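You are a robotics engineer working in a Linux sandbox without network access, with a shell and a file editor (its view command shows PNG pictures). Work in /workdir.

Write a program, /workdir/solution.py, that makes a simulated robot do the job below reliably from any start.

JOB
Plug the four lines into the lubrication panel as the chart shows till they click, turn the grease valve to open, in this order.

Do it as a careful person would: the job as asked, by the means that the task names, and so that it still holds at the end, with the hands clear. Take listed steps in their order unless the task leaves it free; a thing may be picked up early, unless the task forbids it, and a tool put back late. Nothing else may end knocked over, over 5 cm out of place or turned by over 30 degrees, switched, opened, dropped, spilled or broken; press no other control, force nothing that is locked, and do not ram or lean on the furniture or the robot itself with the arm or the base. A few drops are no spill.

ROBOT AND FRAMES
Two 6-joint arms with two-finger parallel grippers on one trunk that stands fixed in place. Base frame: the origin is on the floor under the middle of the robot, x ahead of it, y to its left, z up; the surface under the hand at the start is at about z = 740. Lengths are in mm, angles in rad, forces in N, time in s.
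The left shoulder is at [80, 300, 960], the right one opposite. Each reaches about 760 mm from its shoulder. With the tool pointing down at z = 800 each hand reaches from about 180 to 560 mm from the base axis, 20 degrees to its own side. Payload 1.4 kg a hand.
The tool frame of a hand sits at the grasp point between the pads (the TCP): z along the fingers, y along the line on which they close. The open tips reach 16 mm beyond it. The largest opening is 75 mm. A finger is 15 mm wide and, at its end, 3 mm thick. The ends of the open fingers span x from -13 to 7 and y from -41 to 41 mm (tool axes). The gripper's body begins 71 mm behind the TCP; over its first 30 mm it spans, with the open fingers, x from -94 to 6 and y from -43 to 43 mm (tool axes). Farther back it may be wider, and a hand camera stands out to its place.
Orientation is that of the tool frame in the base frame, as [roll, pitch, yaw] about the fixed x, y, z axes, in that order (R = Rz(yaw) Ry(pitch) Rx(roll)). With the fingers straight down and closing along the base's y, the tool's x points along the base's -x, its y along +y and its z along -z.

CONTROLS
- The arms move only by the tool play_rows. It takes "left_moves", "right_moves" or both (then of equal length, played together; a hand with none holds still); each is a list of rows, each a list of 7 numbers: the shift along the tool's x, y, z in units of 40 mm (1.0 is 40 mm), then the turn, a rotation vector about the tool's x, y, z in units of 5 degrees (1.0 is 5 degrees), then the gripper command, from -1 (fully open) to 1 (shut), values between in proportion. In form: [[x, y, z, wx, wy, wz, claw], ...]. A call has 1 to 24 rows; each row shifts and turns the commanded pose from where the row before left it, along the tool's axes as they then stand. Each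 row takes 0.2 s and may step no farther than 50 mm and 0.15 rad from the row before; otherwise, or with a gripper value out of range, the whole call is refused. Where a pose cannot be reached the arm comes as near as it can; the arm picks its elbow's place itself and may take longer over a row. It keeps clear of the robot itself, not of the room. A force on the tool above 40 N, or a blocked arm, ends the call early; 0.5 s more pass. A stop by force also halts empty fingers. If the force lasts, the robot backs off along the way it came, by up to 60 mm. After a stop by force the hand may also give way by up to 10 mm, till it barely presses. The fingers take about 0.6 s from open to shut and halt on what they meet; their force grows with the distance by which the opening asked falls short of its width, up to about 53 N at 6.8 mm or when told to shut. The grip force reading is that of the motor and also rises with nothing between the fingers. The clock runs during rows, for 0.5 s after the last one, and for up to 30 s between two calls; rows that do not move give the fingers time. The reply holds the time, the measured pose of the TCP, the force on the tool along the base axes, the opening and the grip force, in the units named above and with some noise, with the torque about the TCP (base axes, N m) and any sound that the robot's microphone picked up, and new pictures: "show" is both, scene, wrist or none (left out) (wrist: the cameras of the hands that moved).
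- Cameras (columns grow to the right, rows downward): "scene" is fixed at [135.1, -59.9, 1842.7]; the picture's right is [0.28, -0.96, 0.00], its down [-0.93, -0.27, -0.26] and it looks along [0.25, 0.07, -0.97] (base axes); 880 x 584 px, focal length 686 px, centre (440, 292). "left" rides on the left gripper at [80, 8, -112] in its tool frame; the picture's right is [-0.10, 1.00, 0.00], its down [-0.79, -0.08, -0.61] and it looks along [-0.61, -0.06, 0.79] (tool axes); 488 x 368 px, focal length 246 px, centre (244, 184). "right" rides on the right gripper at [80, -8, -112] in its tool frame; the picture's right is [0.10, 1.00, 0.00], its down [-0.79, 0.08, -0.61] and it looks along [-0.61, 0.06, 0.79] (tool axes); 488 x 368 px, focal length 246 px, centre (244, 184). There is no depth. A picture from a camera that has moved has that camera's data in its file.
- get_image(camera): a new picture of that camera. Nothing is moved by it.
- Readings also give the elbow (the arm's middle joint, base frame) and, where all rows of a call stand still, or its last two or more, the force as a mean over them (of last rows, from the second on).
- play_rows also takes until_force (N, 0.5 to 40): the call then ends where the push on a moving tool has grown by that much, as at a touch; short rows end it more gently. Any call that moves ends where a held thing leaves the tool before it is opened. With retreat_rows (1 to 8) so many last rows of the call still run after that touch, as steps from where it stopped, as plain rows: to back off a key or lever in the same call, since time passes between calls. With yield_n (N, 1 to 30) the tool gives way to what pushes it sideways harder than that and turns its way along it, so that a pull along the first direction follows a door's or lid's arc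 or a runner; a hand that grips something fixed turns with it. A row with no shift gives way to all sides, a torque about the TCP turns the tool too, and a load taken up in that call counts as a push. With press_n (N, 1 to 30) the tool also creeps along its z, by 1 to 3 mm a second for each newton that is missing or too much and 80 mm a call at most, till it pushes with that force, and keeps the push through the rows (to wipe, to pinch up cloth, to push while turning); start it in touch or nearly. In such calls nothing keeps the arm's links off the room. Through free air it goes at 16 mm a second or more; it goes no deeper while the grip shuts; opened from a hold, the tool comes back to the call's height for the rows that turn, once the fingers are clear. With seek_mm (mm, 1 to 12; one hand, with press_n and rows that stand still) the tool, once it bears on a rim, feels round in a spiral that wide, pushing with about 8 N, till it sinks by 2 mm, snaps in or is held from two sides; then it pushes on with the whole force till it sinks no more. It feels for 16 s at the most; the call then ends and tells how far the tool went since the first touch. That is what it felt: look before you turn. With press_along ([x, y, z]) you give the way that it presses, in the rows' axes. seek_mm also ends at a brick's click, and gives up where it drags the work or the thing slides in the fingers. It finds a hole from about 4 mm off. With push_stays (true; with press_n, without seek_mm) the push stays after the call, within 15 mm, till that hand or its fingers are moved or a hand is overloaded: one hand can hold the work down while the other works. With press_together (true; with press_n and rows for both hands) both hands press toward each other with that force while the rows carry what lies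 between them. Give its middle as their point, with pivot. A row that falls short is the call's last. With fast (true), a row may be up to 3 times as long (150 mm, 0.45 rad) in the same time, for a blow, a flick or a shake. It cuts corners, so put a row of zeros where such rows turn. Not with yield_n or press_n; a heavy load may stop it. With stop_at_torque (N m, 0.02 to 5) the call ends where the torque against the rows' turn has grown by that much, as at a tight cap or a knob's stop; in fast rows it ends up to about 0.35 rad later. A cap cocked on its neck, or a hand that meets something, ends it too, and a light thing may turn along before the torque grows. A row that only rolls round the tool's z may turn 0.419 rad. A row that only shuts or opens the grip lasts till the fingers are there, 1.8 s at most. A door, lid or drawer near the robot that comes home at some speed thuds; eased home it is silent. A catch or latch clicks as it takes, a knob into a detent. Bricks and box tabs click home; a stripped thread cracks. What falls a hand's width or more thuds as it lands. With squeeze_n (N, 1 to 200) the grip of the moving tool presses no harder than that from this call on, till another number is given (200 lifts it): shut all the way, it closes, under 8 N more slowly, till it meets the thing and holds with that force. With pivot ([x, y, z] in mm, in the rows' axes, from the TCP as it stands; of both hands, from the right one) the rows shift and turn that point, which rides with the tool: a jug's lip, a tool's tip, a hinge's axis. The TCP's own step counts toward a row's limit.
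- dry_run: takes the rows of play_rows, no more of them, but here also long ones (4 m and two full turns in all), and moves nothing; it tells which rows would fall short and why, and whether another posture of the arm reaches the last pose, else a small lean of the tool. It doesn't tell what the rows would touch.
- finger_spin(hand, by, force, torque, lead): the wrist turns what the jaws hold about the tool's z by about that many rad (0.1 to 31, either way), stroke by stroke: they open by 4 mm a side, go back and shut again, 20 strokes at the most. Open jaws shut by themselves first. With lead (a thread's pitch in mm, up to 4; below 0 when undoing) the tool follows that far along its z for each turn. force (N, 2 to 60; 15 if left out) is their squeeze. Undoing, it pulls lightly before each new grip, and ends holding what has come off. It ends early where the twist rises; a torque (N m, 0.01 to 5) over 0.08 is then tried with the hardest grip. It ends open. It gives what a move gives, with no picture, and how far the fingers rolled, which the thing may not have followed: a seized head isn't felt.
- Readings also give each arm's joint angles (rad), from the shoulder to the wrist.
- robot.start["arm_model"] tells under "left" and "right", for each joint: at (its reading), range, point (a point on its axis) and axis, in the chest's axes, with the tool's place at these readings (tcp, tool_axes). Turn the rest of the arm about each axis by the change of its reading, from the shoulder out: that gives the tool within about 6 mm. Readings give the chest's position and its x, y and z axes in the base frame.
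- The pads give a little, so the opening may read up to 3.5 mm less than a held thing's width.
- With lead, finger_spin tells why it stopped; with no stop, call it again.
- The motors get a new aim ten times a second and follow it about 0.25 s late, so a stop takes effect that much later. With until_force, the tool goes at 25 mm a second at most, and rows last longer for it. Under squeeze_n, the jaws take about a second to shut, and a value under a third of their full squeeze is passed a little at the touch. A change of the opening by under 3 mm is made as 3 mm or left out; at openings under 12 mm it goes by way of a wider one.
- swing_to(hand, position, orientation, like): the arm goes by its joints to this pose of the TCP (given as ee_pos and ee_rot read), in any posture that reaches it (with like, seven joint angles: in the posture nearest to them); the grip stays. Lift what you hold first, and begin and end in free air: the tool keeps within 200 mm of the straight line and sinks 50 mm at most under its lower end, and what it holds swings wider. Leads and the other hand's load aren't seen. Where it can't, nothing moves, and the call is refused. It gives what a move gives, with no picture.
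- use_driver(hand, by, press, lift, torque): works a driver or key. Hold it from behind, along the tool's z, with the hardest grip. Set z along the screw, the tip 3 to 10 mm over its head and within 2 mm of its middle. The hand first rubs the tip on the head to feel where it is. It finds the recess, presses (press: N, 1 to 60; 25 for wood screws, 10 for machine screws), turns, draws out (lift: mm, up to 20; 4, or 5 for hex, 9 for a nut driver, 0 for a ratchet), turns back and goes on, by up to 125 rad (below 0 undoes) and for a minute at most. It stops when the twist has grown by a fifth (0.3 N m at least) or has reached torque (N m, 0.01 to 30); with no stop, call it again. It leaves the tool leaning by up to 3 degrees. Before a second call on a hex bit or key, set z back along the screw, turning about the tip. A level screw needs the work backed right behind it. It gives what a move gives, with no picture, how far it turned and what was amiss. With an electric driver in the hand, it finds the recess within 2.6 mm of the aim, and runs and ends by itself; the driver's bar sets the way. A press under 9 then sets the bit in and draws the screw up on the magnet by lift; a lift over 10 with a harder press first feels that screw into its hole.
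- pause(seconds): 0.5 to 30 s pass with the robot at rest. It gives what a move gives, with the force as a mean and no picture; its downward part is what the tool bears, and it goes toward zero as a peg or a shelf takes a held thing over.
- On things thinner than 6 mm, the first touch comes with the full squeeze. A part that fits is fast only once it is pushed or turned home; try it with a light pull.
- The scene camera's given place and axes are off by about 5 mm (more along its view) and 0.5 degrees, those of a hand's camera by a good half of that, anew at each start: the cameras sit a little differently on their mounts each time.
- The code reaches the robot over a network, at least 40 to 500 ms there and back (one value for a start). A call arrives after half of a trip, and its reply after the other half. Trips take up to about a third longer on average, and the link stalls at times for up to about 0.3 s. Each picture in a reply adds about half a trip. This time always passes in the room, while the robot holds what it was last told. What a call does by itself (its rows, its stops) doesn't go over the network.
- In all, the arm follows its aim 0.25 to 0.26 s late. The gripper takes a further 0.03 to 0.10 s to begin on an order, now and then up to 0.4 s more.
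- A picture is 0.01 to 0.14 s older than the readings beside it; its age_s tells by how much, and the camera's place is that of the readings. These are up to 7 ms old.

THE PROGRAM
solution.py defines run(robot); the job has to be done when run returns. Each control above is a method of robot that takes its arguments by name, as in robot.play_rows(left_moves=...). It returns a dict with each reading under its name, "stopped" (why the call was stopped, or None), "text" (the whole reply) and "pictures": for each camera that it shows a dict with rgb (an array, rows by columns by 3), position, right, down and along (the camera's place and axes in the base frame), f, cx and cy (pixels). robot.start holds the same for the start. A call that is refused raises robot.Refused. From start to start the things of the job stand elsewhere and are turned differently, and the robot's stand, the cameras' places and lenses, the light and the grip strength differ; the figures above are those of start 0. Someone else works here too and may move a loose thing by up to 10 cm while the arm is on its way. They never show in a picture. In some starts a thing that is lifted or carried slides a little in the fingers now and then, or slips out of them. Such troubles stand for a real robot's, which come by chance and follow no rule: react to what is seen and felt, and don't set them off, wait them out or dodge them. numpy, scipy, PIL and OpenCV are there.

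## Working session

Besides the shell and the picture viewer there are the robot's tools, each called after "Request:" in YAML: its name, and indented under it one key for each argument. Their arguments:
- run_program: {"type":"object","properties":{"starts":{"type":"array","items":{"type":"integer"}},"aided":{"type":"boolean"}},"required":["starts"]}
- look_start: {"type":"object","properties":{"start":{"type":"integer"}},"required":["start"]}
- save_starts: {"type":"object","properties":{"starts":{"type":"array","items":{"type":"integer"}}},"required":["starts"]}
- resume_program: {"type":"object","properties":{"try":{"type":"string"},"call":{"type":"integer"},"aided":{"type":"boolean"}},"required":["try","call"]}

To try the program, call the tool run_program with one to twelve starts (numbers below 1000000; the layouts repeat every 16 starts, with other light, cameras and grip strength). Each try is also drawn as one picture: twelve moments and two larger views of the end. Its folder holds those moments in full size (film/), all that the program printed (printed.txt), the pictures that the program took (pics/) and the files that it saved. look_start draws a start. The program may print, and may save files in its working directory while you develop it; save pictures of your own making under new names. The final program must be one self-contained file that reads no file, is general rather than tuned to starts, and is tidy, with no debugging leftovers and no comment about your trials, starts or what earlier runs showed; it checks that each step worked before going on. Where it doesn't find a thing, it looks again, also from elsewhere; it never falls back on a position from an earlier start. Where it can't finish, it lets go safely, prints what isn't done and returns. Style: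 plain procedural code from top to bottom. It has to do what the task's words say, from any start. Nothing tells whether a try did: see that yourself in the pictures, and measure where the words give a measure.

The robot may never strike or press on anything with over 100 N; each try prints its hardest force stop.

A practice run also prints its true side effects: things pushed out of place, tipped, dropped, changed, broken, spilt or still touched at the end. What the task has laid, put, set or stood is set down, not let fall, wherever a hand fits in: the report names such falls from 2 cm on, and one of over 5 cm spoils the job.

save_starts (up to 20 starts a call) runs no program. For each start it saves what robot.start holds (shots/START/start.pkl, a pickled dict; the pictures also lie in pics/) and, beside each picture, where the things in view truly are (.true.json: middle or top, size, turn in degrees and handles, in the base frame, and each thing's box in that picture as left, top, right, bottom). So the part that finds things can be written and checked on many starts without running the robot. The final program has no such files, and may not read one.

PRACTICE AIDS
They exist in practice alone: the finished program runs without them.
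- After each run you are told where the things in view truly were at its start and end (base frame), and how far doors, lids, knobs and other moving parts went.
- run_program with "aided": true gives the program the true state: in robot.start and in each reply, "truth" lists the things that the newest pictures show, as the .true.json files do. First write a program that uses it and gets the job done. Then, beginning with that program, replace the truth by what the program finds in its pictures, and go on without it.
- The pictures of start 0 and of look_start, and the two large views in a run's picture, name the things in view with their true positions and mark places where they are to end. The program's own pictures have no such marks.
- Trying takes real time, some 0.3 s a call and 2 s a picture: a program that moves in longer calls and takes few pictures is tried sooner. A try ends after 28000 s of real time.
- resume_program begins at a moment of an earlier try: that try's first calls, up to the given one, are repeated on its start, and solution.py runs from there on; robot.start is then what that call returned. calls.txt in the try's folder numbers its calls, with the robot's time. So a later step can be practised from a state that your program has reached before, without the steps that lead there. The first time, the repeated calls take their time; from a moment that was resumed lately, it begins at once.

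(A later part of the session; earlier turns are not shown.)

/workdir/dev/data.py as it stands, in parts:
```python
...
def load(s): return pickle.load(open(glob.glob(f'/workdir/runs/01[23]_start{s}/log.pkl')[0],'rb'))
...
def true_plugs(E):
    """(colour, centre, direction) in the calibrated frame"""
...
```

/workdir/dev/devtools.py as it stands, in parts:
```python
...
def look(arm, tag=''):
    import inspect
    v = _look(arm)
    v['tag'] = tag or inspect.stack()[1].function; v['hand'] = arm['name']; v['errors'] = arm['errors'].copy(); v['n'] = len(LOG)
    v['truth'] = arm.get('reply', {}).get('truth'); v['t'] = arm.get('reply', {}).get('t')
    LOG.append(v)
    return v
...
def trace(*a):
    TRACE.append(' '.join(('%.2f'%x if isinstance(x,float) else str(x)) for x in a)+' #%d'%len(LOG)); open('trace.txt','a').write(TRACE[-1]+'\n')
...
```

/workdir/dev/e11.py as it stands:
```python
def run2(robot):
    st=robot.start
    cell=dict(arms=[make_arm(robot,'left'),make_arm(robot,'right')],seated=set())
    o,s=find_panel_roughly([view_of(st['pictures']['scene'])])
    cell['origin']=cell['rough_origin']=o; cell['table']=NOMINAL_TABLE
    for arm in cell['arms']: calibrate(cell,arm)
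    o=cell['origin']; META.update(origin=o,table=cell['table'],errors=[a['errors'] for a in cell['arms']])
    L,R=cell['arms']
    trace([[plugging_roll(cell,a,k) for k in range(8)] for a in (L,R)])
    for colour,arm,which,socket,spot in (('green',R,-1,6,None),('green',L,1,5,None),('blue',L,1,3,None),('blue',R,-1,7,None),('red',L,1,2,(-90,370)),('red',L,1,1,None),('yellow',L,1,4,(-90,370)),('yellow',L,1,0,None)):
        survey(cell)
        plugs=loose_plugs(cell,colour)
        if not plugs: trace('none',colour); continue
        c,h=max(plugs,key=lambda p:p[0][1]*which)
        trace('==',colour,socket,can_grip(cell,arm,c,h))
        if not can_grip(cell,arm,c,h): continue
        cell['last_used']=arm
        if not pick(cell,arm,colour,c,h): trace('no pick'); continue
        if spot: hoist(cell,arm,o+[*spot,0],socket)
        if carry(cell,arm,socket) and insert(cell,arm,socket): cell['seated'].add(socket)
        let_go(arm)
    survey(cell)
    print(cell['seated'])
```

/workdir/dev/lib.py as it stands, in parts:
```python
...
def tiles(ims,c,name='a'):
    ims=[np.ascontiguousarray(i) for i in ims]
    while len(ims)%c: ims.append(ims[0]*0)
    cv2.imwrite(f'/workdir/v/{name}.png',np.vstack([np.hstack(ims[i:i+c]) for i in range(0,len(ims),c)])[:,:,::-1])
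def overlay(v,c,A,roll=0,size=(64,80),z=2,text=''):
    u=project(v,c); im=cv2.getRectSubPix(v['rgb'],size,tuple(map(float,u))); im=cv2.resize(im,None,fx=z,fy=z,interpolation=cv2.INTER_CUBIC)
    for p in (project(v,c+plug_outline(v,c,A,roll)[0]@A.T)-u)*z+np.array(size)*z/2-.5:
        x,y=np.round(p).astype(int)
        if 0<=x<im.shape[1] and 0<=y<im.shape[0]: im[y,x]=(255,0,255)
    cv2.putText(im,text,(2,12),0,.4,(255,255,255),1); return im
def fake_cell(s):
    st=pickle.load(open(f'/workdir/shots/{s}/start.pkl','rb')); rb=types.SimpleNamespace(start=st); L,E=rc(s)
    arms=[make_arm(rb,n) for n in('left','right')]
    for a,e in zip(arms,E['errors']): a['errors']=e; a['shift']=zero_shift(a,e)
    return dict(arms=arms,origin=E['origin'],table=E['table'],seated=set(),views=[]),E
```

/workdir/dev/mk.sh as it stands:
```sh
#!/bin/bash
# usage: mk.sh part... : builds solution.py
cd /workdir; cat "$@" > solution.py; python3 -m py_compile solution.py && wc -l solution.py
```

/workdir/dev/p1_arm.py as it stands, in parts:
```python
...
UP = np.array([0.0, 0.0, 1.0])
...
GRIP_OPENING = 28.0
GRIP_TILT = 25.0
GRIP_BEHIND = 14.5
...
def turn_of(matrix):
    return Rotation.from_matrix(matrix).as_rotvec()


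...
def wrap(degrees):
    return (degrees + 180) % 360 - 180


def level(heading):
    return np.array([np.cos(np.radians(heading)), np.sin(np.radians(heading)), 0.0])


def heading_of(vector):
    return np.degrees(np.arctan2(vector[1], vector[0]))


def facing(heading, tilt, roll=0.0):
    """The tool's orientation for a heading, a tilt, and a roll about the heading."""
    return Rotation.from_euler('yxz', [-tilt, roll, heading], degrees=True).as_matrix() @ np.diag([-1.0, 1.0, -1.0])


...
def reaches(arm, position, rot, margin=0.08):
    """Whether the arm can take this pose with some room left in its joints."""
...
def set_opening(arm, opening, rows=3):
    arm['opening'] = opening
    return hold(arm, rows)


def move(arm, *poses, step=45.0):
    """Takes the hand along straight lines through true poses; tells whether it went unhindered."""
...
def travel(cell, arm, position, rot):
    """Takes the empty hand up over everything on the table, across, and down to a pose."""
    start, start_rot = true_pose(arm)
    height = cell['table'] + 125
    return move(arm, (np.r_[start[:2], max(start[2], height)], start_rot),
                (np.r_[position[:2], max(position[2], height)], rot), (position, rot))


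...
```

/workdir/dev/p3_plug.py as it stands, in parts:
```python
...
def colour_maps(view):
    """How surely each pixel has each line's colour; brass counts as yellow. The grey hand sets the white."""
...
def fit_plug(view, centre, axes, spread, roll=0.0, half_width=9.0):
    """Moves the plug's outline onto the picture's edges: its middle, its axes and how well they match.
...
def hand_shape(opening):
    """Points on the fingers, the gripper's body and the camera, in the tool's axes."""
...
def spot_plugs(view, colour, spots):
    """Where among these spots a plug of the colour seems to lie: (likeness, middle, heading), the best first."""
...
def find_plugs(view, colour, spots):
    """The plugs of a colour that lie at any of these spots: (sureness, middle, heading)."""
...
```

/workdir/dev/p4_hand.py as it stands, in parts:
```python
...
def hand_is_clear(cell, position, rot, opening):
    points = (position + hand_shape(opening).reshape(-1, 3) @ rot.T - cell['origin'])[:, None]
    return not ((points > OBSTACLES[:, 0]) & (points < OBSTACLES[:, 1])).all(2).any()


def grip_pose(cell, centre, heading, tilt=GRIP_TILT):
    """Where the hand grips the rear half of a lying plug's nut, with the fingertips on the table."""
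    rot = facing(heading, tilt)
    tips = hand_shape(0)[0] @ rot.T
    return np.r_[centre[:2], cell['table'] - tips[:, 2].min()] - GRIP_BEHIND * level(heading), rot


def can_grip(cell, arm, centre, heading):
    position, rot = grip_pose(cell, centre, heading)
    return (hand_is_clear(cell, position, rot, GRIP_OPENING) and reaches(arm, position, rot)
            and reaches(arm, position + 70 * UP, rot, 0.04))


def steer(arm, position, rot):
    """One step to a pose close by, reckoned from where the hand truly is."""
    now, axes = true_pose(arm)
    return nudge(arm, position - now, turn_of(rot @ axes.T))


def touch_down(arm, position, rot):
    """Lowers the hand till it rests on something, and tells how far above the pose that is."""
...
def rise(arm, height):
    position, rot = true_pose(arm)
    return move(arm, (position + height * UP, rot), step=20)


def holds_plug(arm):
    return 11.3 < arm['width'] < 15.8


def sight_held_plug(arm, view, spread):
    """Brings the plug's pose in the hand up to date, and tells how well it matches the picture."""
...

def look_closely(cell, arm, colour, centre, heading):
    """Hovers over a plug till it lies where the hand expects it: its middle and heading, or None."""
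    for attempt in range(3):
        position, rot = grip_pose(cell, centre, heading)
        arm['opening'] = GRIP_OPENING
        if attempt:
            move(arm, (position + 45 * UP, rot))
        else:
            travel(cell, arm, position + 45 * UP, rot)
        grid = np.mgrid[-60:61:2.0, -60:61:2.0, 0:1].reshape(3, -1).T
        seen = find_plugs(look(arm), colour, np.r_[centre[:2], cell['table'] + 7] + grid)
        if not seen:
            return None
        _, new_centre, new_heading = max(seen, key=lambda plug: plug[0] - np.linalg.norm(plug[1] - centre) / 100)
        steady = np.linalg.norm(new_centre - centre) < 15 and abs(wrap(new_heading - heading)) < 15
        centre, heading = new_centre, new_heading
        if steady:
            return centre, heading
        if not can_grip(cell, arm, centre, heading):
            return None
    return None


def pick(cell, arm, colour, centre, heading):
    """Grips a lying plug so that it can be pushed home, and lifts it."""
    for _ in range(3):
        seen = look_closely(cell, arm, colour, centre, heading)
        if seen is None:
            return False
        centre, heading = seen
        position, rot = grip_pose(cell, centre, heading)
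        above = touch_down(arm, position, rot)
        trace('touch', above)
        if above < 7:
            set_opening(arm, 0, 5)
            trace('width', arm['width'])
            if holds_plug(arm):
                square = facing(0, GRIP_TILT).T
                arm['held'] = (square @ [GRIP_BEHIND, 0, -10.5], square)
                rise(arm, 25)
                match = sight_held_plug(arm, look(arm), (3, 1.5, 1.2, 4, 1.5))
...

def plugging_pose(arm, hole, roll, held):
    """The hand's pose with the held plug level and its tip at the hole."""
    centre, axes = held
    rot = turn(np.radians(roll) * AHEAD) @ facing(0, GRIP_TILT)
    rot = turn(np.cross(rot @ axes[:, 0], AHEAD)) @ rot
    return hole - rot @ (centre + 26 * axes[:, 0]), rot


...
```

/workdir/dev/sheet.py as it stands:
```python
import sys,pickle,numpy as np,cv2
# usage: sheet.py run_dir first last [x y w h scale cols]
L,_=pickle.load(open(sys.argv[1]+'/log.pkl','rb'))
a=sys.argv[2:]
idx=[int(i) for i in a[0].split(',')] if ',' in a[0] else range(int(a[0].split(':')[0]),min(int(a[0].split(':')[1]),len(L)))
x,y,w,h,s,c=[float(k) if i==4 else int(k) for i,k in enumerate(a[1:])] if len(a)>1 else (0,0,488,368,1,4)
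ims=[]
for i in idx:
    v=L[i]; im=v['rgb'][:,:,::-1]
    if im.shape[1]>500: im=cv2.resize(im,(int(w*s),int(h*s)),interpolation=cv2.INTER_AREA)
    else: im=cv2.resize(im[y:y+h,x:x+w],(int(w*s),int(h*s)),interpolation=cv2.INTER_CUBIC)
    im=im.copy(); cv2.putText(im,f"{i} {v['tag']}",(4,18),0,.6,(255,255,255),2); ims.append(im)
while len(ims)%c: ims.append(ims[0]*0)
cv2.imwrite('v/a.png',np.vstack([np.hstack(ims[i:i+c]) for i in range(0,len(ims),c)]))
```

```bash
cd /workdir; python3 - <<'E'
s=open('dev/p4_hand.py').read()
a=s.index("def grip_pose"); b=s.index("def steer")
s=s[:a]+'''def grip_pose(cell, centre, heading, skew=0.0, tilt=GRIP_TILT, roll=0.0):
    """Where the hand grips the rear half of a lying plug's nut, with the fingertips on the table."""
    rot = facing(heading + skew, tilt, roll)
    tips = hand_shape(10)[0] @ rot.T
    position = np.r_[centre[:2], cell['table'] - tips[:, 2].min()]
    return position - 7 * level(heading) - (GRIP_BEHIND - 7) * level(heading + skew), rot


def find_grip(cell, arm, centre, heading):
    """By how much the hand has to stand askew to grip a plug for plugging it in; None where it can't."""
    for skew in (0, -12, 12, -24, 24):
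        position, rot = grip_pose(cell, centre, heading, skew)
        if (hand_is_clear(cell, position, rot, GRIP_OPENING + abs(skew) / 4) and reaches(arm, position, rot)
                and reaches(arm, position + 50 * UP, rot, 0.04)):
            return skew
    return None


'''+s[b:]
open('dev/p4_hand.py','w').write(s)
E
cat > dev/t9.py <<'E'
exec(open('/workdir/dev/lib.py').read())
for s in range(16):
    cell,E=fake_cell(s); o=cell['origin']
    def g(a,c,d):
        k=find_grip(cell,a,c,heading_of(d)); return '' if k is None else a['name'][0].upper()+str(abs(k)//12)
    print(s,o[:2].round(),' '.join(col[0]+'%d,%d'%tuple((c-o)[:2])+':'+''.join(g(a,c,d) for a in cell['arms']) for col,c,d in true_plugs(E)))
cell,E=fake_cell(0); a=cell['arms'][0]; cell['origin']=np.array([700,100,786.])
for h in (90,45,0,-45,-90):
  print(h)
  for x in range(540,219,-40): print(x,''.join('.' if k is None else str(abs(k)//12) for k in [find_grip(cell,a,np.array([x,y,747.]),h) for y in range(560,-300,-20)]))
E
python3 dev/t9.py
```

```text
0 [467.  61.] r-66,119:L1 r-62,-389:R0 y-141,376:L0 y-142,-132:L0R2 b-46,344:L0 b-21,-164: g-184,129:L2R0 g-188,-379:R0
1 [517. 111.] r-19,153: r20,-347:R1 y-65,293:L0 y-39,-215:R1 b-128,323:L0 b-116,-184:L0R2 g-204,-184:L0
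2 [416.  60.] r-14,120: r-16,-388:R1 y-18,235: y-34,-272:R1 b-75,219:L0 b-103,-287:R1 g-181,178:L1R0 g-204,-329:R1
3 [518.   9.] r-65,295:L0 r-16,-207: y-17,147: y-38,-361:R0 b-24,308:L2 b-80,-195:R1 g-174,315:L0 g-183,-193:L0R1
4 [467. -40.] r-27,283: r-10,-224: y-151,200:L2R0 y-119,-307:R0 b-91,200:L2R0 b-5,-301: g-161,344:L0 g-201,-162:L0R2
5 [518. -91.] r-9,160: r0,-348:R1 y-131,333:L1 y-137,-166:R1 b-57,261:L0 b-117,-242:R0 g-175,183:R0 g-59,-310:R0
6 [467. -40.] r-36,326:L0 r-28,-182: y70,91: y-45,-309:R0 b-122,253:L1 b-98,-254:R0 g-183,280:L1 g-180,-228:R0
7 [518.   9.] r-61,127:L2 r-35,-373:R0 y-41,284:L0 y-144,-208:R1 b-78,365:L0 b-11,-138: g-135,268:L0 g-22,-218:
8 [467.  10.] r-134,181:L1R0 r-66,-322:R0 y-82,197:L2 y-110,-307:R0 b-106,313:L0 b-113,-186:L0R0 g-167,218:L1R0 g-182,-289:R0
9 [518.  60.] r-9,160: r-94,-338:R0 y-48,222:L0 y-94,360:L0 b-77,181:L0 b-5,-320:R1 g-178,152:L1R1 g-174,-356:R0
10 [466.  60.] r-64,190:L0 r-8,-315:R1 y-149,134:L1R0 y-176,-373:R0 b-110,284:L0 b-82,-224:L0R1 g-210,280:L0 g-177,-227:L0R2
11 [518.  10.] r-85,183:L2 r-69,-323:R0 y-95,355:L0 y-139,-151:L0R2 b-36,312:L1 b-94,-181:R0 g-190,243:L1 g-196,-265:R0
12 [518.  10.] r-15,158: r-73,-342:R0 y-84,328:L0 y-155,-165:L1 b-80,167:L1 b-29,-338:R0 g-204,280:L1 g-81,-210:R0
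13 [518. -40.] r-18,256: r-50,-251:R0 y-140,167:L2R0 y-144,-340:R0 b-133,308:L0 b-95,-198:R0 g-192,147:L2R0 g-89,-345:R0
14 [417.  60.] r-183,-73:L0 r-10,-311:R1 y-1,344:L1 y-80,-158:L0 b-55,279:L0 b-99,-227:L0R2 g-192,222:L0 g-204,-286:L0R2
15 [519.  61.] r-7,308: r-151,-162:L0 y-25,161: y-8,-341:R1 b-53,378:L0 b-96,-127:L0R2 g-84,256:L0 g-77,-246:R1
90
540 110000000000000001122......................
500 000000000000000000001112...................
460 000000000000000000001111122................
420 00000000000000000001111122222..............
380 0000000000000000001111222222...............
340 00000000000000000111122222.................
300 000000000000000011122222...................
260 000000000000000111222......................
220 0000000000000001122........................
45
540 000000000000000000000000122................
500 00000000000000000000000000012..............
460 0000000000000000000000000000012............
420 000000000000000000000000000000012..........
380 0000000000000000000000000000000012.........
340 00000000000000000000000000000000012........
300 000000000000000000000000000000000012.......
260 000000000000000000000000000000000111.......
220 0000000001111000000000000000111111112......
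0
540 00000000000000000000000000001..............
500 00000000000000000000000000000002...........
460 0000000000000000000000000000000002.........
420 000000000000000000000000000000000012.......
380 0000000000000000000000000000000000002......
340 00000000000000000000000000000000000002.....
300 000000000000000000000000000000000000012....
260 000000000000000000000000000000000000001....
220 00000000002.....200000000000000000000002...
-45
540 .21000000000000000000000000001.............
500 .2100000000000000000000000000000...........
460 .210000000000000000000000000000000.........
420 .21000000000000000000000000000000000.......
380 .2100000000000000000000000000000000000.....
340 .21000000000000000000000000000000000000....
300 2110000000000000000000000000000000000000...
260 10000000000000000000000000000000000000001..
220 00000000000000111100000000000000000000000..
-90
540 ......2211000000000000000112...............
500 ....111000000000000000000000011............
460 ....111100000000000000000000000002.........
420 ....11111000000000000000000000000001.......
380 ....2111110000000000000000000000000002.....
340 ....22211100000000000000000000000000001....
300 ....222211100000000000000000000000000000...
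260 ......22211100000000000000000000000000000..
220 ........222110000000000000000000000000000..
```

```bash
cd /workdir; python3 - <<'E'
s=open('dev/p4_hand.py').read()
a=s.index("def look_closely"); b=s.index("def plugging_pose")
s=s[:a]+'''def look_closely(cell, arm, colour, centre, heading):
    """Hovers over a plug till it lies where the hand expects it: the pose to grip it in, or None."""
    steady = False
    for attempt in range(4):
        skew = find_grip(cell, arm, centre, heading)
        if skew is None:
            return None
        position, rot = grip_pose(cell, centre, heading, skew)
        arm['opening'] = GRIP_OPENING + abs(skew) / 4
        if steady:
            return position, rot
        if attempt:
            move(arm, (position + 45 * UP, rot))
        else:
            travel(cell, arm, position + 45 * UP, rot)
        grid = np.mgrid[-60:61:2.0, -60:61:2.0, 0:1].reshape(3, -1).T
        seen = find_plugs(look(arm), colour, np.r_[centre[:2], cell['table'] + 7] + grid)
        if not seen:
            return None
        _, new_centre, new_heading = max(seen, key=lambda plug: plug[0] - np.linalg.norm(plug[1] - centre) / 100)
        trace('close', _, new_centre - centre, wrap(new_heading - heading), skew)
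        steady = np.linalg.norm(new_centre - centre) < 15 and abs(wrap(new_heading - heading)) < 15
        centre, heading = new_centre, new_heading
    return None


def pick(cell, arm, colour, centre, heading):
    """Grips a lying plug so that it can be pushed home, and lifts it."""
    for _ in range(2):
        pose = look_closely(cell, arm, colour, centre, heading)
        if pose is None:
            return False
        above = touch_down(arm, *pose)
        trace('touch', above)
        if above < 7:
            opening = arm['opening']
            set_opening(arm, 0, 5)
            trace('width', arm['width'])
            if holds_plug(arm):
                square = facing(0, GRIP_TILT).T
                arm['held'] = (square @ [GRIP_BEHIND, 0, -10.5], square)
                rise(arm, 25)
                match = sight_held_plug(arm, look(arm), (3, 1.5, 1.2, 4, 1.5))
                trace('held', square.T @ arm['held'][0], np.degrees(turn_of(square.T @ arm['held'][1])), match)
                if holds_plug(arm) and match > 0.25:
                    return True
                touch_down(arm, *pose)
            set_opening(arm, opening)
        rise(arm, 45)
    return False


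'''+s[b:]
open('dev/p4_hand.py','w').write(s)
s=open('dev/e11.py').read()
s=s.replace("('green',L,1,5,None)","('green',R,1,5,None)").replace("trace('==',colour,socket,can_grip(cell,arm,c,h))","trace('==',colour,socket,find_grip(cell,arm,c,h))").replace("if not can_grip(cell,arm,c,h): continue","if find_grip(cell,arm,c,h) is None: continue")
open('dev/e11.py','w').write(s)
E
dev/mk.sh dev/p[1-5]_*.py dev/devtools.py dev/e11.py
```

```text
972 solution.py
```

Request:
run_program:
  starts: [0]
  aided: true

```text
start 0: the program ran to its end; ended at 502 s after 358 calls; force stops 0; side effects: none; picture: runs/014_start0/film.png
truly, at the start (base frame, mm): red grease line middle [407.0, -75.0, 744.0]; red line plug middle [404.0, 179.0, 747.0], turned 92.0 degrees; red line plug middle [408.0, -329.0, 747.0], turned 82.0 degrees; yellow grease line middle [328.0, 182.0, 744.0]; yellow line plug middle [329.0, 436.0, 747.0], turned 96.0 degrees; yellow line plug middle [328.0, -72.0, 747.0], turned 88.0 degrees; blue grease line middle [437.0, 150.0, 744.0]; blue line plug middle [424.0, 404.0, 747.0], turned 92.0 degrees; blue line plug middle [449.0, -104.0, 747.0], turned 92.0 degrees; green grease line middle [283.0, -65.0, 744.0]; green line plug middle [286.0, 189.0, 747.0], turned 91.0 degrees; green line plug middle [282.0, -319.0, 747.0], turned 90.0 degrees; grease valve middle [540.0, 17.0, 826.0], turned to 0.0 degrees (shut 0.0, open 90.0); safety goggles middle [500.0, -630.0, 672.0], turned -60.0 degrees; grease line chart middle [785.0, -117.0, 873.0], turned -99.0 degrees
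truly, at the end (base frame, mm): red grease line middle [328.0, 166.0, 769.0]; red line plug middle [460.0, 127.0, 790.0], turned 82.0 degrees; red line plug middle [459.0, 210.0, 790.0], turned 132.0 degrees; yellow grease line middle [284.0, 138.0, 758.0]; yellow line plug middle [460.0, 37.0, 790.0], turned -89.0 degrees; yellow line plug middle [323.0, 318.0, 747.0], turned 140.0 degrees; blue grease line middle [353.0, -21.0, 757.0]; blue line plug middle [458.0, 83.0, 790.0], turned -82.0 degrees; blue line plug middle [456.0, -210.0, 747.0], turned -137.0 degrees; green grease line middle [284.0, 23.0, 755.0]; green line plug middle [288.0, 233.0, 747.0], turned -10.0 degrees; green line plug middle [460.0, -90.0, 790.0], turned -112.0 degrees; grease valve middle [540.0, 17.0, 826.0], turned to 0.0 degrees (shut 0.0, open 90.0); safety goggles middle [500.0, -630.0, 672.0], turned -60.0 degrees
truly, parts that move: grease valve turns from 0 (shut) to 90 (open) degrees: 0 at the start, 0 to 0 on the way, 0 at the end
{1, 2, 3, 4, 6}
```

```bash
cd /workdir; cat runs/014_start0/trace.txt
```

```text
[[np.int64(0), np.int64(0), np.int64(0), np.int64(0), np.int64(0), np.int64(0), np.int64(-12), np.int64(-24)], [None, None, np.int64(24), np.int64(12), np.int64(0), np.int64(0), np.int64(0), np.int64(0)]] #14
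seen green 2.1092856 [-189.47 -381.09  -43.  ] -90.29 #18
seen green 2.0359 [-186.57  130.35  -43.  ] 90.75 #18
== green 6 0 #18
close 2.162231 [ 3.63 -3.21 -0.  ] 0.41 0 #19
touch 4.86 #19
width 14.40 #19
held [ 11.26   0.37 -13.28] [-0.   -0.72 -0.15] 0.5434843 #20
line [ 12.19   0.3  -13.28] [ 0.    0.29 -0.25] 0.39650026 1 14.40 #21
hole [ 0.   -0.36 -0.56] #21
mouth [-0.44  0.33 -0.32] #21
entry [ 6.81 -0.16 -0.4 ] #22
push 19 [11.49  0.25 -0.64] [] #22
push 23 [15.53  0.75  0.84] ['heard: snap'] #22
pull 0.13 #22
seen green 2.024164 [-176.31  165.11  -43.  ] 54.64 #26
== green 5 None #26
seen blue 2.1228843 [-47.3  346.12 -43.  ] 92.55 #30
seen blue 1.9557235 [ -23.53 -162.24  -43.  ] -87.02 #30
== blue 3 0 #30
close 1.9457954 [ 3.2 -0.9 -0. ] -0.91 0 #31
touch 1.09 #31
width 14.40 #31
held [ 13.61   0.53 -11.16] [ 0.   -0.59  1.44] 0.4353977 #32
line [ 13.53  -0.25 -11.37] [-0.   -0.54  1.41] 0.4139267 1 14.40 #33
hole [ 0.    0.21 -0.28] #33
mouth [-1.68 -0.62  1.23] #33
entry [ 8.08 -0.59 -0.92] #34
push 19 [14.34 -1.3  -0.65] ['heard: snap'] #34
pull -1.74 #34
seen blue 1.9486661 [ -12.09 -259.85  -43.  ] -78.93 #38
== blue 7 None #38
seen red 1.9852157 [ -63.08 -390.78  -43.  ] -88.45 #42
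seen red 1.9648327 [-68.3  117.21 -43.  ] 91.71 #42
== red 2 -12 #42
close 1.538562 [1.83 2.51 0.  ] -1.62 -12 #43
touch 1.06 #43
width 14.40 #43
held [ 14.53   0.24 -11.34] [-0.    0.05 -0.4 ] 0.35248885 #44
hoist True [-0.28 -3.51 -2.6 ] 14.40 [-3.5 -1.  -1.7] #44
hoist True [-1.35  0.02 -4.54] 14.40 [-2.1  0.7 -4. ] #45
hoist True [-0.93 -1.64 -9.2 ] 14.40 [ 2.9 -1.1  2.8] #46
hoist True [2.64 4.35 5.5 ] 14.40 [-2.2 -1.4 -4.7] #47
hoist True [3.17 4.06 5.58] 14.40 [-1.6  1.7  1.1] #48
line [ 13.38  -0.84 -11.76] [ 0.01  3.37 -0.69] 0.4436123 1 14.40 #50
hole [ 0.   -0.49 -0.34] #50
mouth [-1.12  0.47  0.91] #50
entry [ 4.2  -0.48 -1.55] #51
push 19 [ 8.1  -1.15 -1.4 ] [] #51
push 23 [ 9.61 -0.14 -1.35] [] #51
push 27 [14.82  0.16  0.76] ['heard: snap', 'stopped in row 9 (left hand): the arm was blocked; the commanded pose is now the measured one'] #51
pull 0.72 #51
seen red 1.4355974 [-119.53  250.42  -43.  ] 10.60 #55
== red 1 0 #55
close 1.7359146 [ 4.54 -1.4  -0.  ] -0.14 0 #56
touch 2.13 #56
width 14.40 #56
held [  9.9   -0.3  -11.31] [-0.    6.39 -0.81] 0.43376824 #57
line [ 10.02  -0.3  -11.09] [-0.01  6.88 -1.08] 0.4444389 0 14.40 #58
line [  9.8   -0.33 -10.97] [-0.01  6.59 -1.09] 0.4988927 1 14.40 #59
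hole [0.   0.13 0.09] #59
mouth [-1.78 -0.01  0.51] #59
entry [ 3.79 -1.03 -2.52] #60
push 19 [ 7.43 -1.54 -1.75] [] #60
push 23 [ 7.65 -0.83 -0.99] ['stopped in row 12 (left hand): the arm was blocked; the commanded pose is now the measured one'] #60
push 27 [13.18 -1.4   1.73] ['heard: snap', 'stopped in row 12 (left hand): the arm was blocked; the commanded pose is now the measured one'] #60
pull 0.54 #60
seen yellow 1.9871485 [-141.17  378.38  -43.  ] 88.81 #64
== yellow 4 0 #64
close 1.8257115 [2.01 1.93 0.  ] 1.05 0 #65
touch 2.72 #65
width 14.40 #65
held [ 12.28   0.59 -11.48] [-0.    2.7   0.34] 0.38564816 #66
hoist True [-1.32 -4.17 -6.1 ] 14.40 [-0.2 -1.1 -2.9] #66
hoist True [-2.3  -0.58 -3.31] 14.40 [ 4.1 -0.7  1.3] #67
hoist True [-3.77 -1.05 -3.23] 14.40 [-0.2  0.4 -1.9] #68
hoist True [-3.12  0.98 -0.2 ] 14.40 [ 0.9 -0.3  2.5] #69
hoist True [-3.4   3.52 -1.97] 14.40 [-6.1  2.2 -4.6] #70
line [ 11.12  -0.08 -11.81] [-0.01  4.83  0.28] 0.38969585 1 14.40 #72
hole [ 0.   -0.38 -0.65] #72
mouth [-1.82  0.12 -0.11] #72
entry [ 1.76 -0.9  -2.39] #73
line [ 11.08  -0.49 -11.67] [-0.05  5.08 -0.65] 0.40656316 1 14.40 #74
hole [ 0.   -0.06 -0.05] #74
mouth [-2.14 -0.25  0.96] #74
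entry [-2.01 -0.5  -0.54] #75
line [ 11.27  -0.46 -11.71] [-0.04  4.96 -0.5 ] 0.39719573 0 14.40 #76
line [ 11.23  -0.21 -11.55] [-0.04  4.98 -0.43] 0.39786515 0 14.40 #77
line [ 11.13  -0.3  -11.49] [-0.05  4.6  -0.64] 0.4078778 1 14.40 #78
hole [ 0.    0.4  -0.22] #78
mouth [-2.2   0.27  0.91] #78
entry [-2.1   1.17 -0.42] #79
line [ 11.22  -0.45 -11.4 ] [-0.05  4.93 -0.64] 0.40969253 1 14.40 #80
hole [ 0.   -0.47  0.11] #80
mouth [-2.46  0.22  0.54] #80
entry [ 3.5  -0.02 -1.17] #81
push 19 [ 5.49 -0.14 -1.1 ] [] #81
push 23 [ 7.52  0.13 -0.39] [] #81
push 27 [7.59 1.02 0.57] ['stopped in row 10 (left hand): the arm was blocked; the commanded pose is now the measured one'] #81
line [ 10.78  -0.4  -11.81] [-0.04  9.69 -1.08] 0.3744283 1 14.40 #82
line [ 11.1   -0.24 -12.19] [-0.02 10.42 -0.89] 0.37935546 1 14.40 #83
hole [ 0.   -0.03  0.07] #83
mouth [-2.14 -0.38  0.38] #83
entry [ 5.14 -2.82 -1.58] #84
push 19 [ 8.19 -1.96 -0.38] [] #84
push 23 [ 9.77 -1.84 -0.66] [] #84
push 27 [13.54 -2.38  0.58] ['heard: snap'] #84
pull -0.27 #84
seen yellow 1.9049106 [-147.74  258.47  -43.  ] 34.56 #88
== yellow 0 0 #88
no pick #89
```

```bash
cd /workdir; python3 dev/sheet.py runs/014_start0 44,45,46,47,48,66,67,68,69,70,85,86,87,88,89,90 0 0 488 368 1 4
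```

```text
(no output)
```

View /workdir/v/a.png

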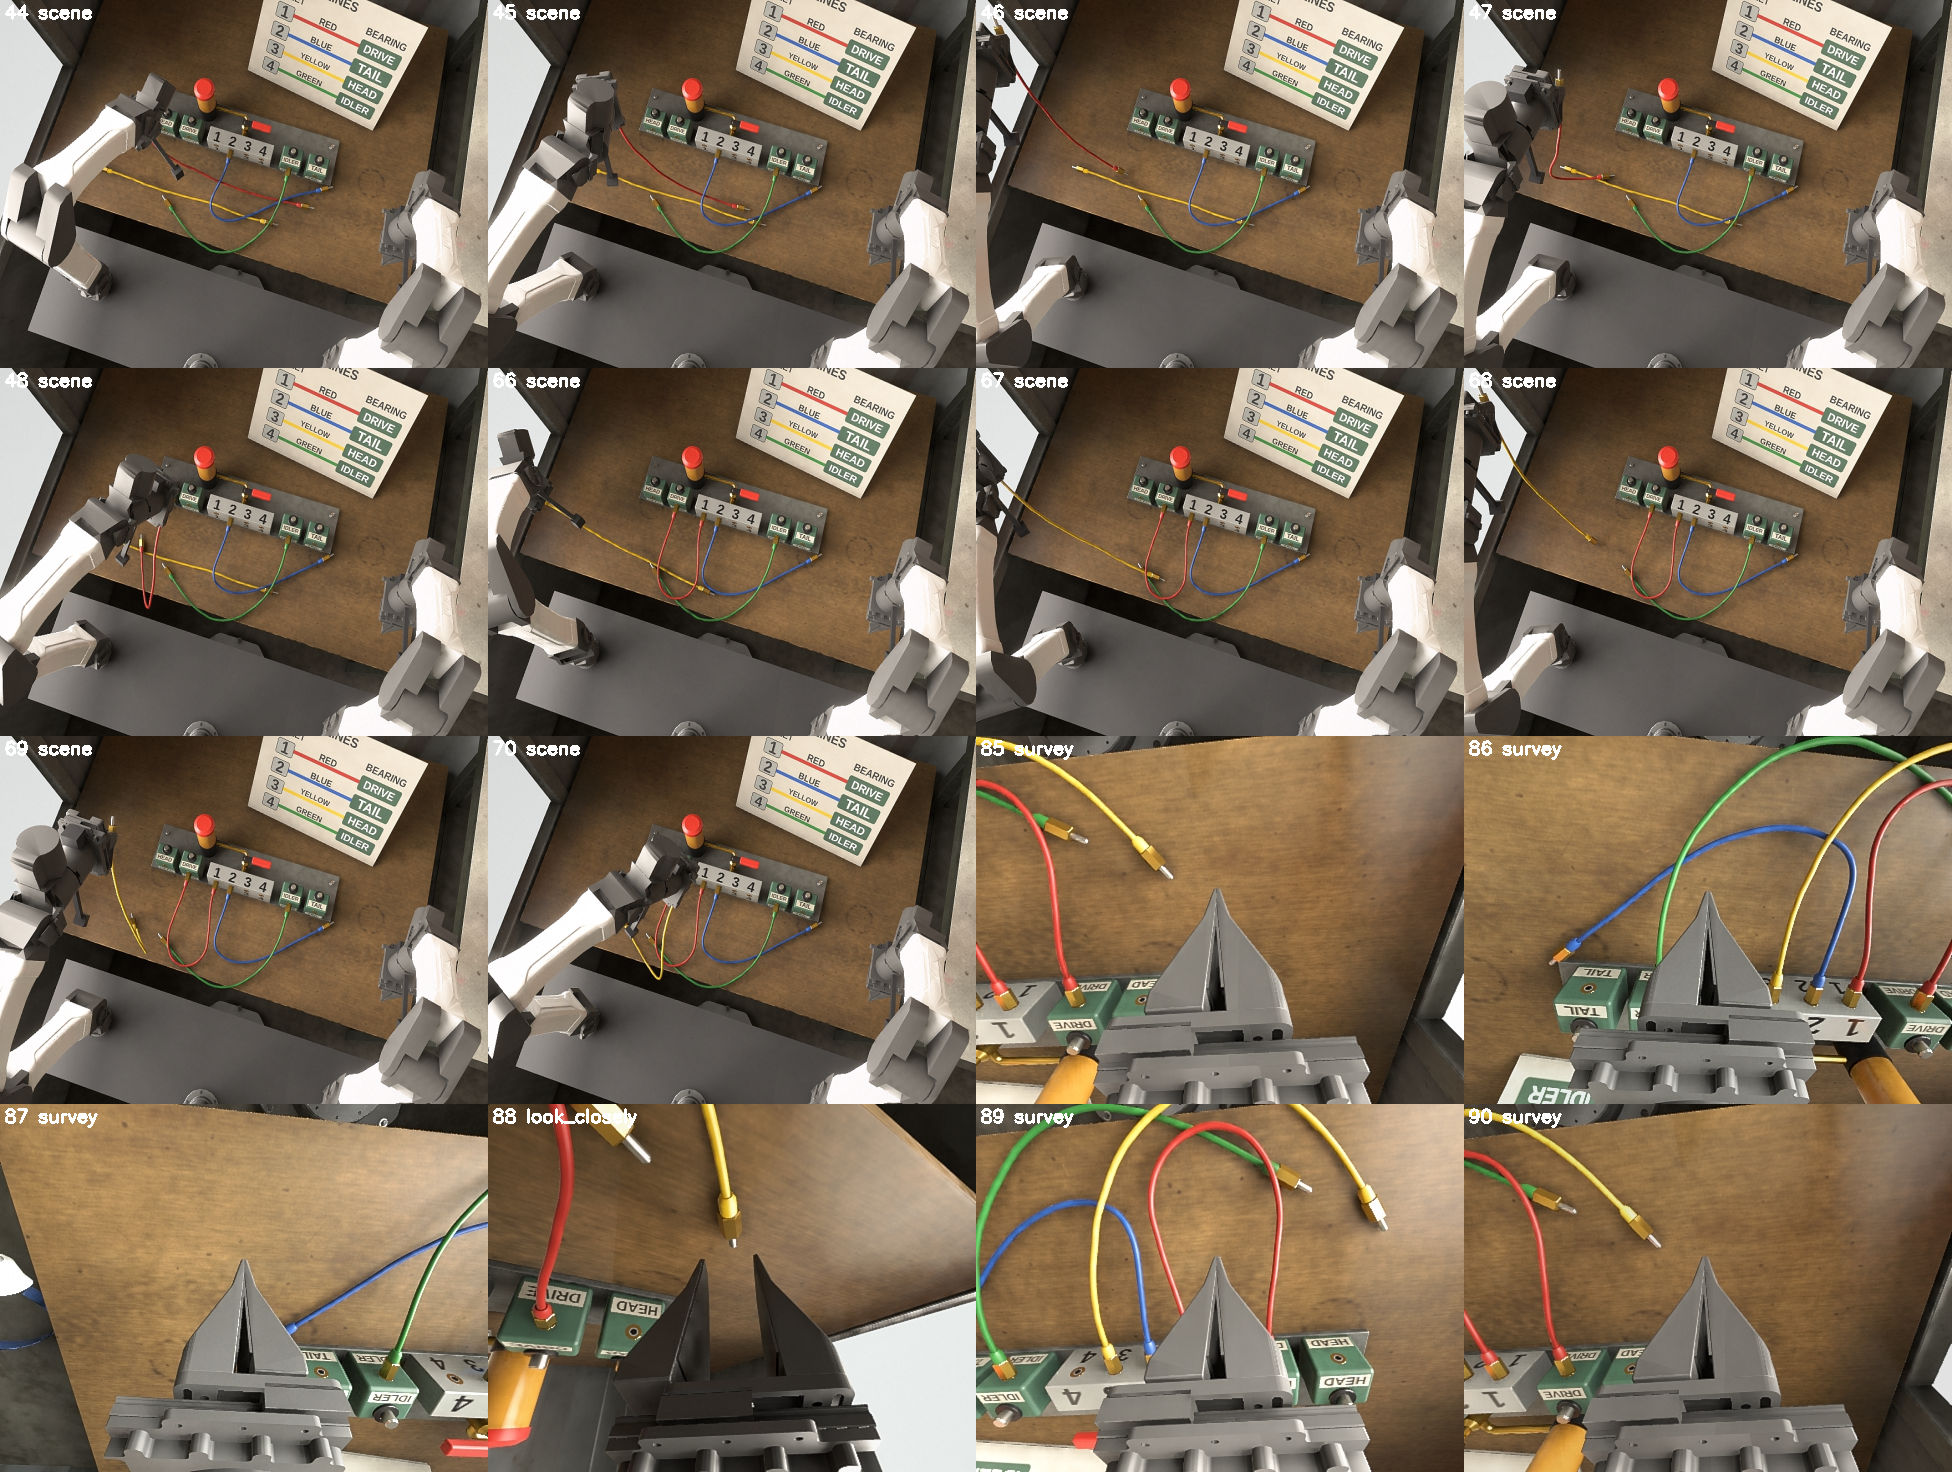

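View /workdir/runs/014_start0/film.png

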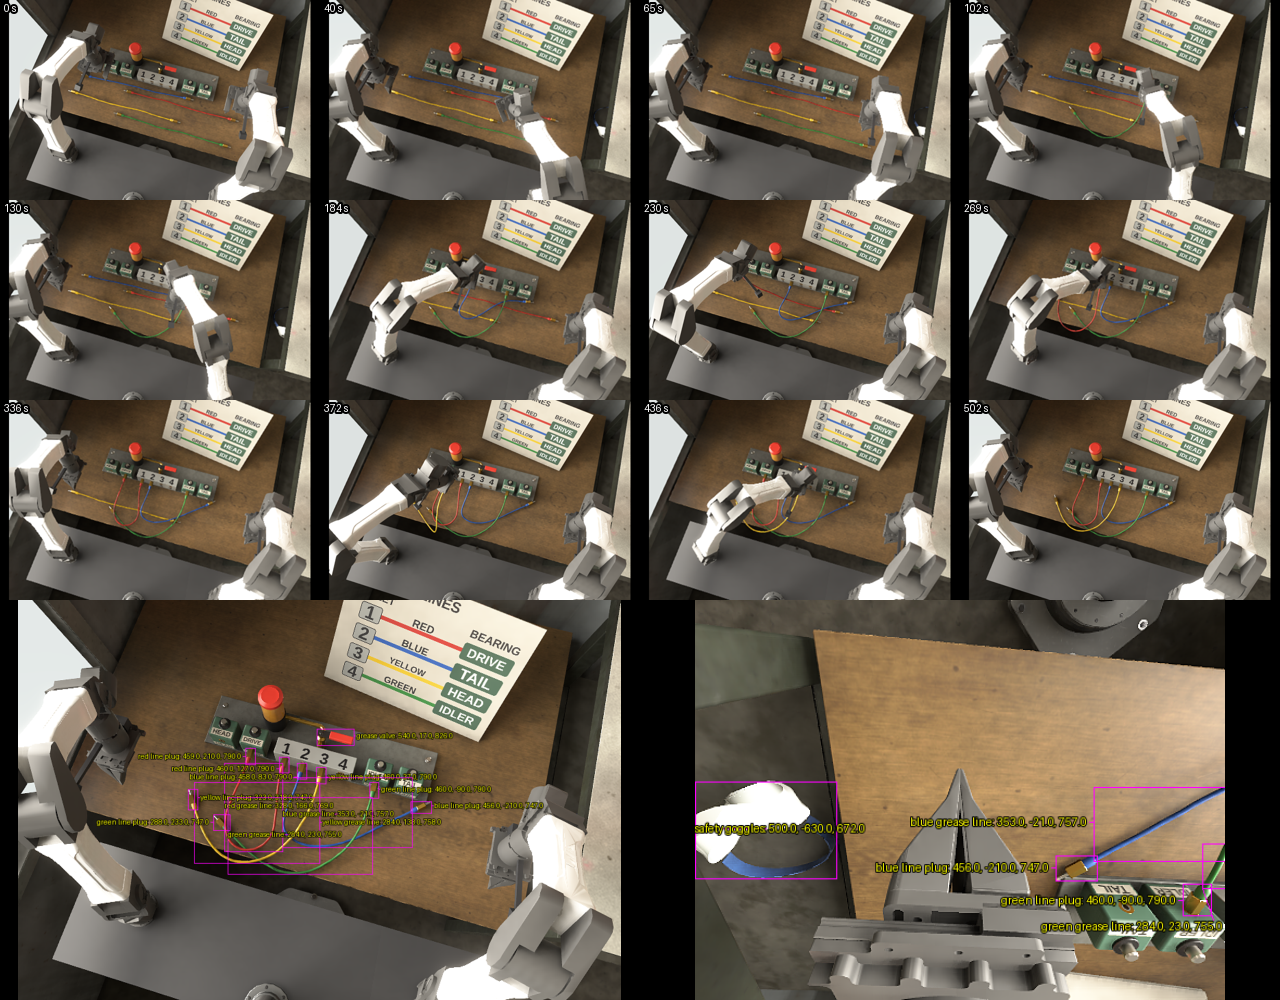

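```bash
cd /workdir; cat > dev/inhand.py <<'E'
exec(open('/workdir/dev/lib.py').read())
L,M=pickle.load(open(sys.argv[1]+'/log.pkl','rb'))
ims=[]; A0=facing(0,25).T
idx=[int(i) for i in sys.argv[2].split(',')] if len(sys.argv)>2 else [i for i,v in enumerate(L) if v['tag'] in('pick','line_up','mouth')]
for i in idx:
    v=L[i]; p,Q=v['tool']
    c,A=v.get('held') or (A0@[13,0,-11.5],A0); c=p+Q@c; A=Q@A
    roll=30 if v['width']<13.4 else 0
    c2,A2,m=fit_plug(v,c,A,(2.5,1.5,1,4,1.5),roll,6.5)
    ims.append(overlay(v,c2,A2,roll,size=(40,70),z=4,text='%d %s p%.0f m%.2f'%(i,v['tag'][:4],np.degrees(turn_of(A0.T@Q.T@A2))[1],m)))
tiles(ims,12)
E
python3 dev/inhand.py runs/014_start0
cat > dev/t10.py <<'E'
exec(open('/workdir/dev/lib.py').read())
L,M=pickle.load(open('runs/014_start0/log.pkl','rb'))
v=L[88]; c=M['origin']+[-147.74,258.47,-43]
g=c+np.mgrid[-60:61:2.0, -60:61:2.0, 0:1].reshape(3, -1).T
print(spot_plugs(v,'yellow',g),v['width'])
m=colour_maps(v)
tiles([v['rgb'],(np.dstack([m['yellow'],m['brass'],v['clear']*.5])*255).astype(np.uint8)],2,'b')
E
python3 dev/t10.py
```

```text
[(np.float32(1.0485961), array([338.19, 332.77, 741.72]), np.int64(40)), (np.float32(0.76699877), array([316.19, 318.77, 741.72]), np.int64(40))] 28.1
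```

View /workdir/v/a.png

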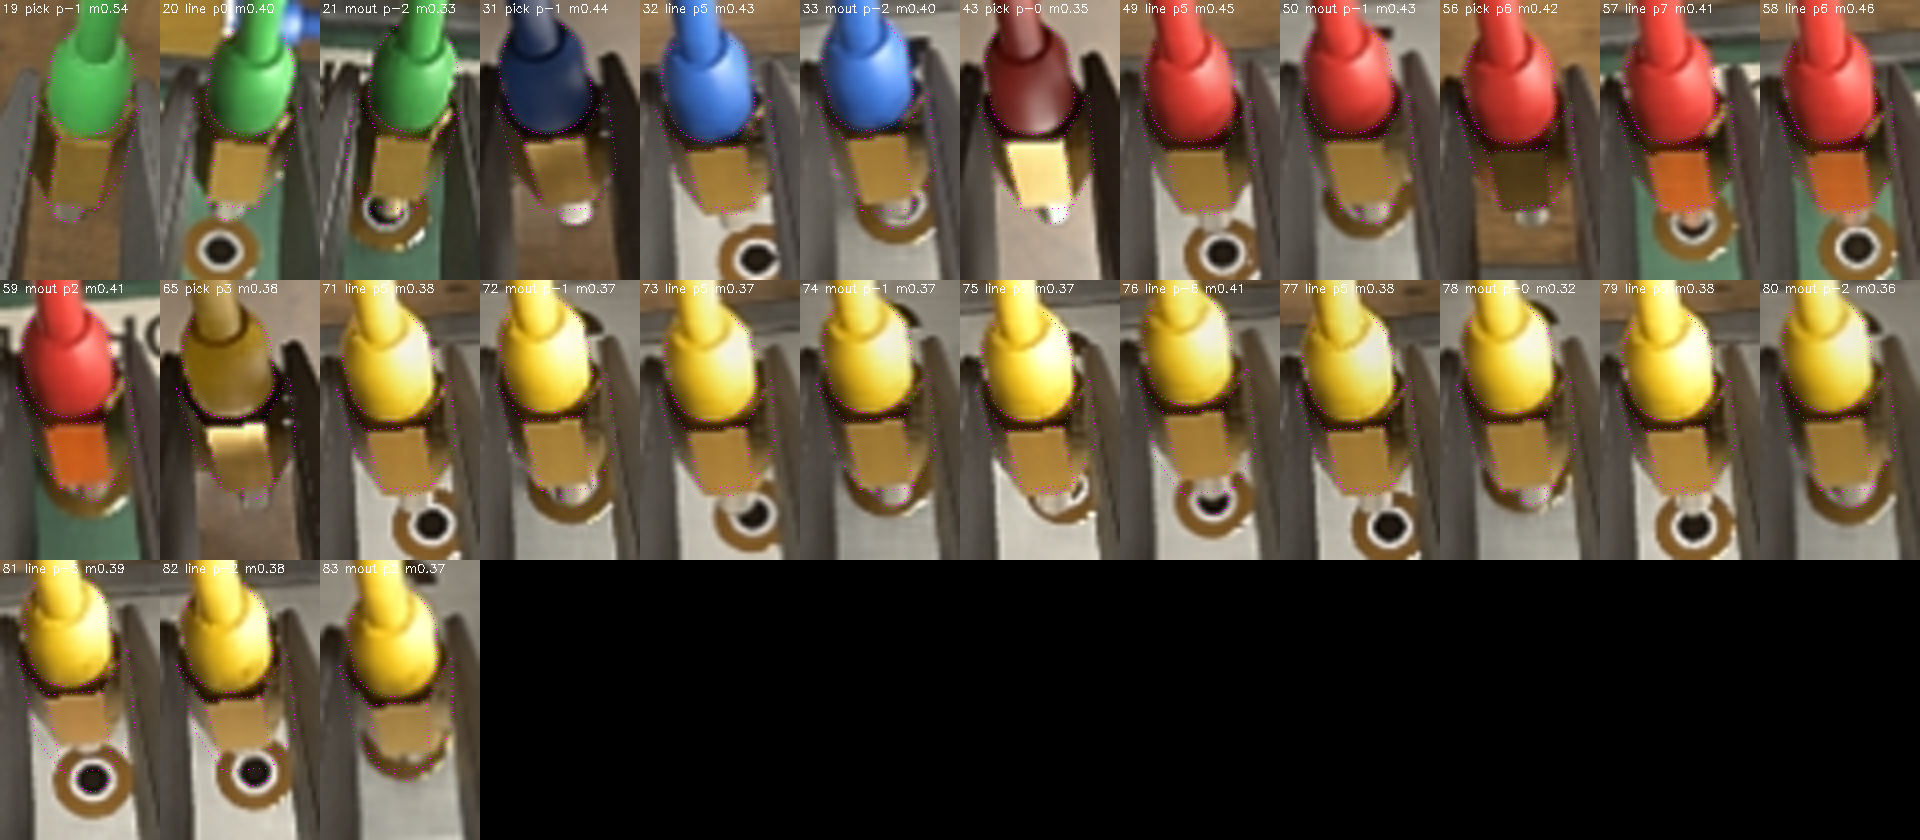

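View /workdir/v/b.png

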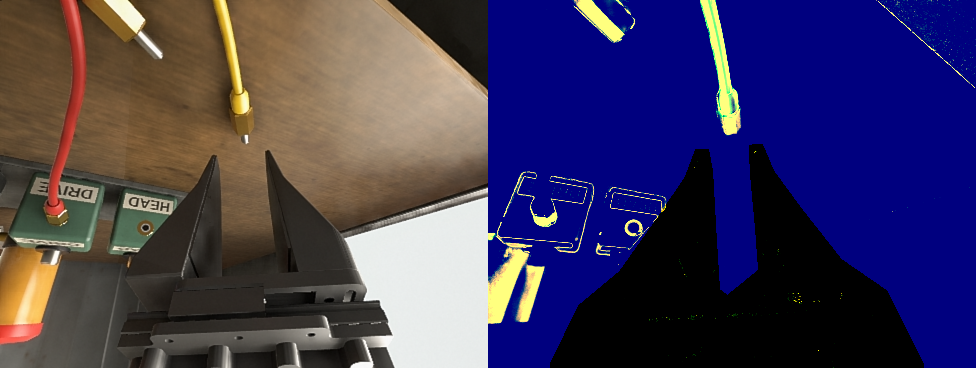

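```bash
cd /workdir; cat > dev/t11.py <<'E'
exec(open('/workdir/dev/lib.py').read())
L,M=pickle.load(open(sys.argv[1]+'/log.pkl','rb'))
A0=facing(0,25).T
for i,v in enumerate(L):
    if v['tag'] not in('pick','line_up','mouth'): continue
    p,Q=v['tool']; c=p+Q@A0@[13,0,-11.5]
    T=[t for t in v['truth'] or [] if 'plug' in t['name']]
    if not T: print(i,'none'); continue
    t=min(T,key=lambda t:np.linalg.norm(t['centre']-c))
    print(i,v['tag'],t['name'][:3],np.array(t['centre']),'tilt',t['tilt'],'yaw',t['yaw'],t['foot_top_z'],'hand tilt %.1f'%np.degrees(np.arccos(-Q[2,2])),'inhand',A0.T@Q.T@(t['centre']-p))
E
python3 dev/t11.py runs/014_start0
```

```text
19 pick gre [ 279. -318.  770.] tilt 90 yaw -175.0 [763.0, 777.0] hand tilt 24.9 inhand [  8.78   2.53 -10.13]
20 line_up gre [419. -90. 792.] tilt 90 yaw -109.0 [785.0, 799.0] hand tilt 24.5 inhand [14.84  0.18 -8.19]
21 mouth gre [443. -90. 789.] tilt 91 yaw -137.0 [782.0, 797.0] hand tilt 24.8 inhand [15.48 -0.3  -8.1 ]
31 pick blu [418. 403. 767.] tilt 90 yaw 1.0 [760.0, 774.0] hand tilt 25.0 inhand [11.58 -1.82 -6.82]
32 line_up blu [421.  80. 792.] tilt 90 yaw -83.0 [785.0, 800.0] hand tilt 24.3 inhand [17.67 -1.89 -6.5 ]
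33 mouth blu [443.  82. 791.] tilt 91 yaw -79.0 [783.0, 799.0] hand tilt 24.6 inhand [17.7  -1.29 -6.16]
43 pick red [404. 180. 768.] tilt 90 yaw 164.0 [761.0, 775.0] hand tilt 25.3 inhand [13.66 -4.52 -6.62]
49 line_up red [420. 127. 793.] tilt 91 yaw 49.0 [785.0, 800.0] hand tilt 25.5 inhand [17.94 -0.93 -6.24]
50 mouth red [444. 128. 791.] tilt 94 yaw 21.0 [782.0, 800.0] hand tilt 28.5 inhand [18.6  -1.31 -6.27]
56 pick red [351. 306. 772.] tilt 88 yaw 2.0 [764.0, 780.0] hand tilt 25.0 inhand [14.38 -3.32 -7.47]
57 line_up red [421. 211. 794.] tilt 95 yaw -177.0 [785.0, 803.0] hand tilt 31.8 inhand [15.55 -1.13 -6.48]
58 line_up red [416. 210. 790.] tilt 95 yaw -177.0 [781.0, 799.0] hand tilt 31.7 inhand [15.75 -1.02 -7.19]
59 mouth red [444. 210. 791.] tilt 95 yaw -177.0 [781.0, 800.0] hand tilt 31.5 inhand [16.04 -1.39 -5.96]
65 pick yel [320. 434. 768.] tilt 90 yaw -136.0 [761.0, 775.0] hand tilt 24.8 inhand [10.17 -1.83 -8.14]
71 line_up yel [421.  36. 793.] tilt 94 yaw -5.0 [784.0, 801.0] hand tilt 27.8 inhand [18.07 -0.31 -6.57]
72 mouth yel [444.  37. 790.] tilt 95 yaw -3.0 [780.0, 799.0] hand tilt 29.4 inhand [17.33 -1.04 -6.23]
73 line_up yel [421.  35. 793.] tilt 96 yaw -5.0 [784.0, 803.0] hand tilt 29.7 inhand [17.53 -1.54 -7.15]
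74 mouth yel [444.  38. 791.] tilt 96 yaw -2.0 [781.0, 801.0] hand tilt 30.1 inhand [17.2  -1.49 -6.63]
75 line_up yel [423.  35. 797.] tilt 97 yaw -7.0 [787.0, 807.0] hand tilt 30.6 inhand [17.   -1.47 -7.51]
76 line_up yel [420.  38. 793.] tilt 96 yaw -2.0 [783.0, 803.0] hand tilt 30.1 inhand [18.18 -0.94 -7.21]
77 line_up yel [417.  36. 792.] tilt 96 yaw -3.0 [782.0, 801.0] hand tilt 30.0 inhand [17.85 -1.37 -6.68]
78 mouth yel [444.  38. 792.] tilt 95 yaw -4.0 [783.0, 802.0] hand tilt 29.3 inhand [17.5  -1.34 -6.89]
79 line_up yel [420.  38. 791.] tilt 96 yaw -3.0 [782.0, 801.0] hand tilt 29.7 inhand [17.95 -1.11 -7.41]
80 mouth yel [444.  37. 789.] tilt 96 yaw -4.0 [780.0, 799.0] hand tilt 29.9 inhand [17.94 -1.47 -6.93]
81 line_up yel [421.  38. 791.] tilt 89 yaw -117.0 [783.0, 798.0] hand tilt 30.2 inhand [17.16 -0.66 -7.48]
82 line_up yel [419.  37. 790.] tilt 93 yaw -34.0 [782.0, 799.0] hand tilt 34.3 inhand [18.03 -0.73 -9.23]
83 mouth yel [444.  39. 791.] tilt 94 yaw -27.0 [782.0, 800.0] hand tilt 35.3 inhand [18.02 -0.64 -7.65]
```

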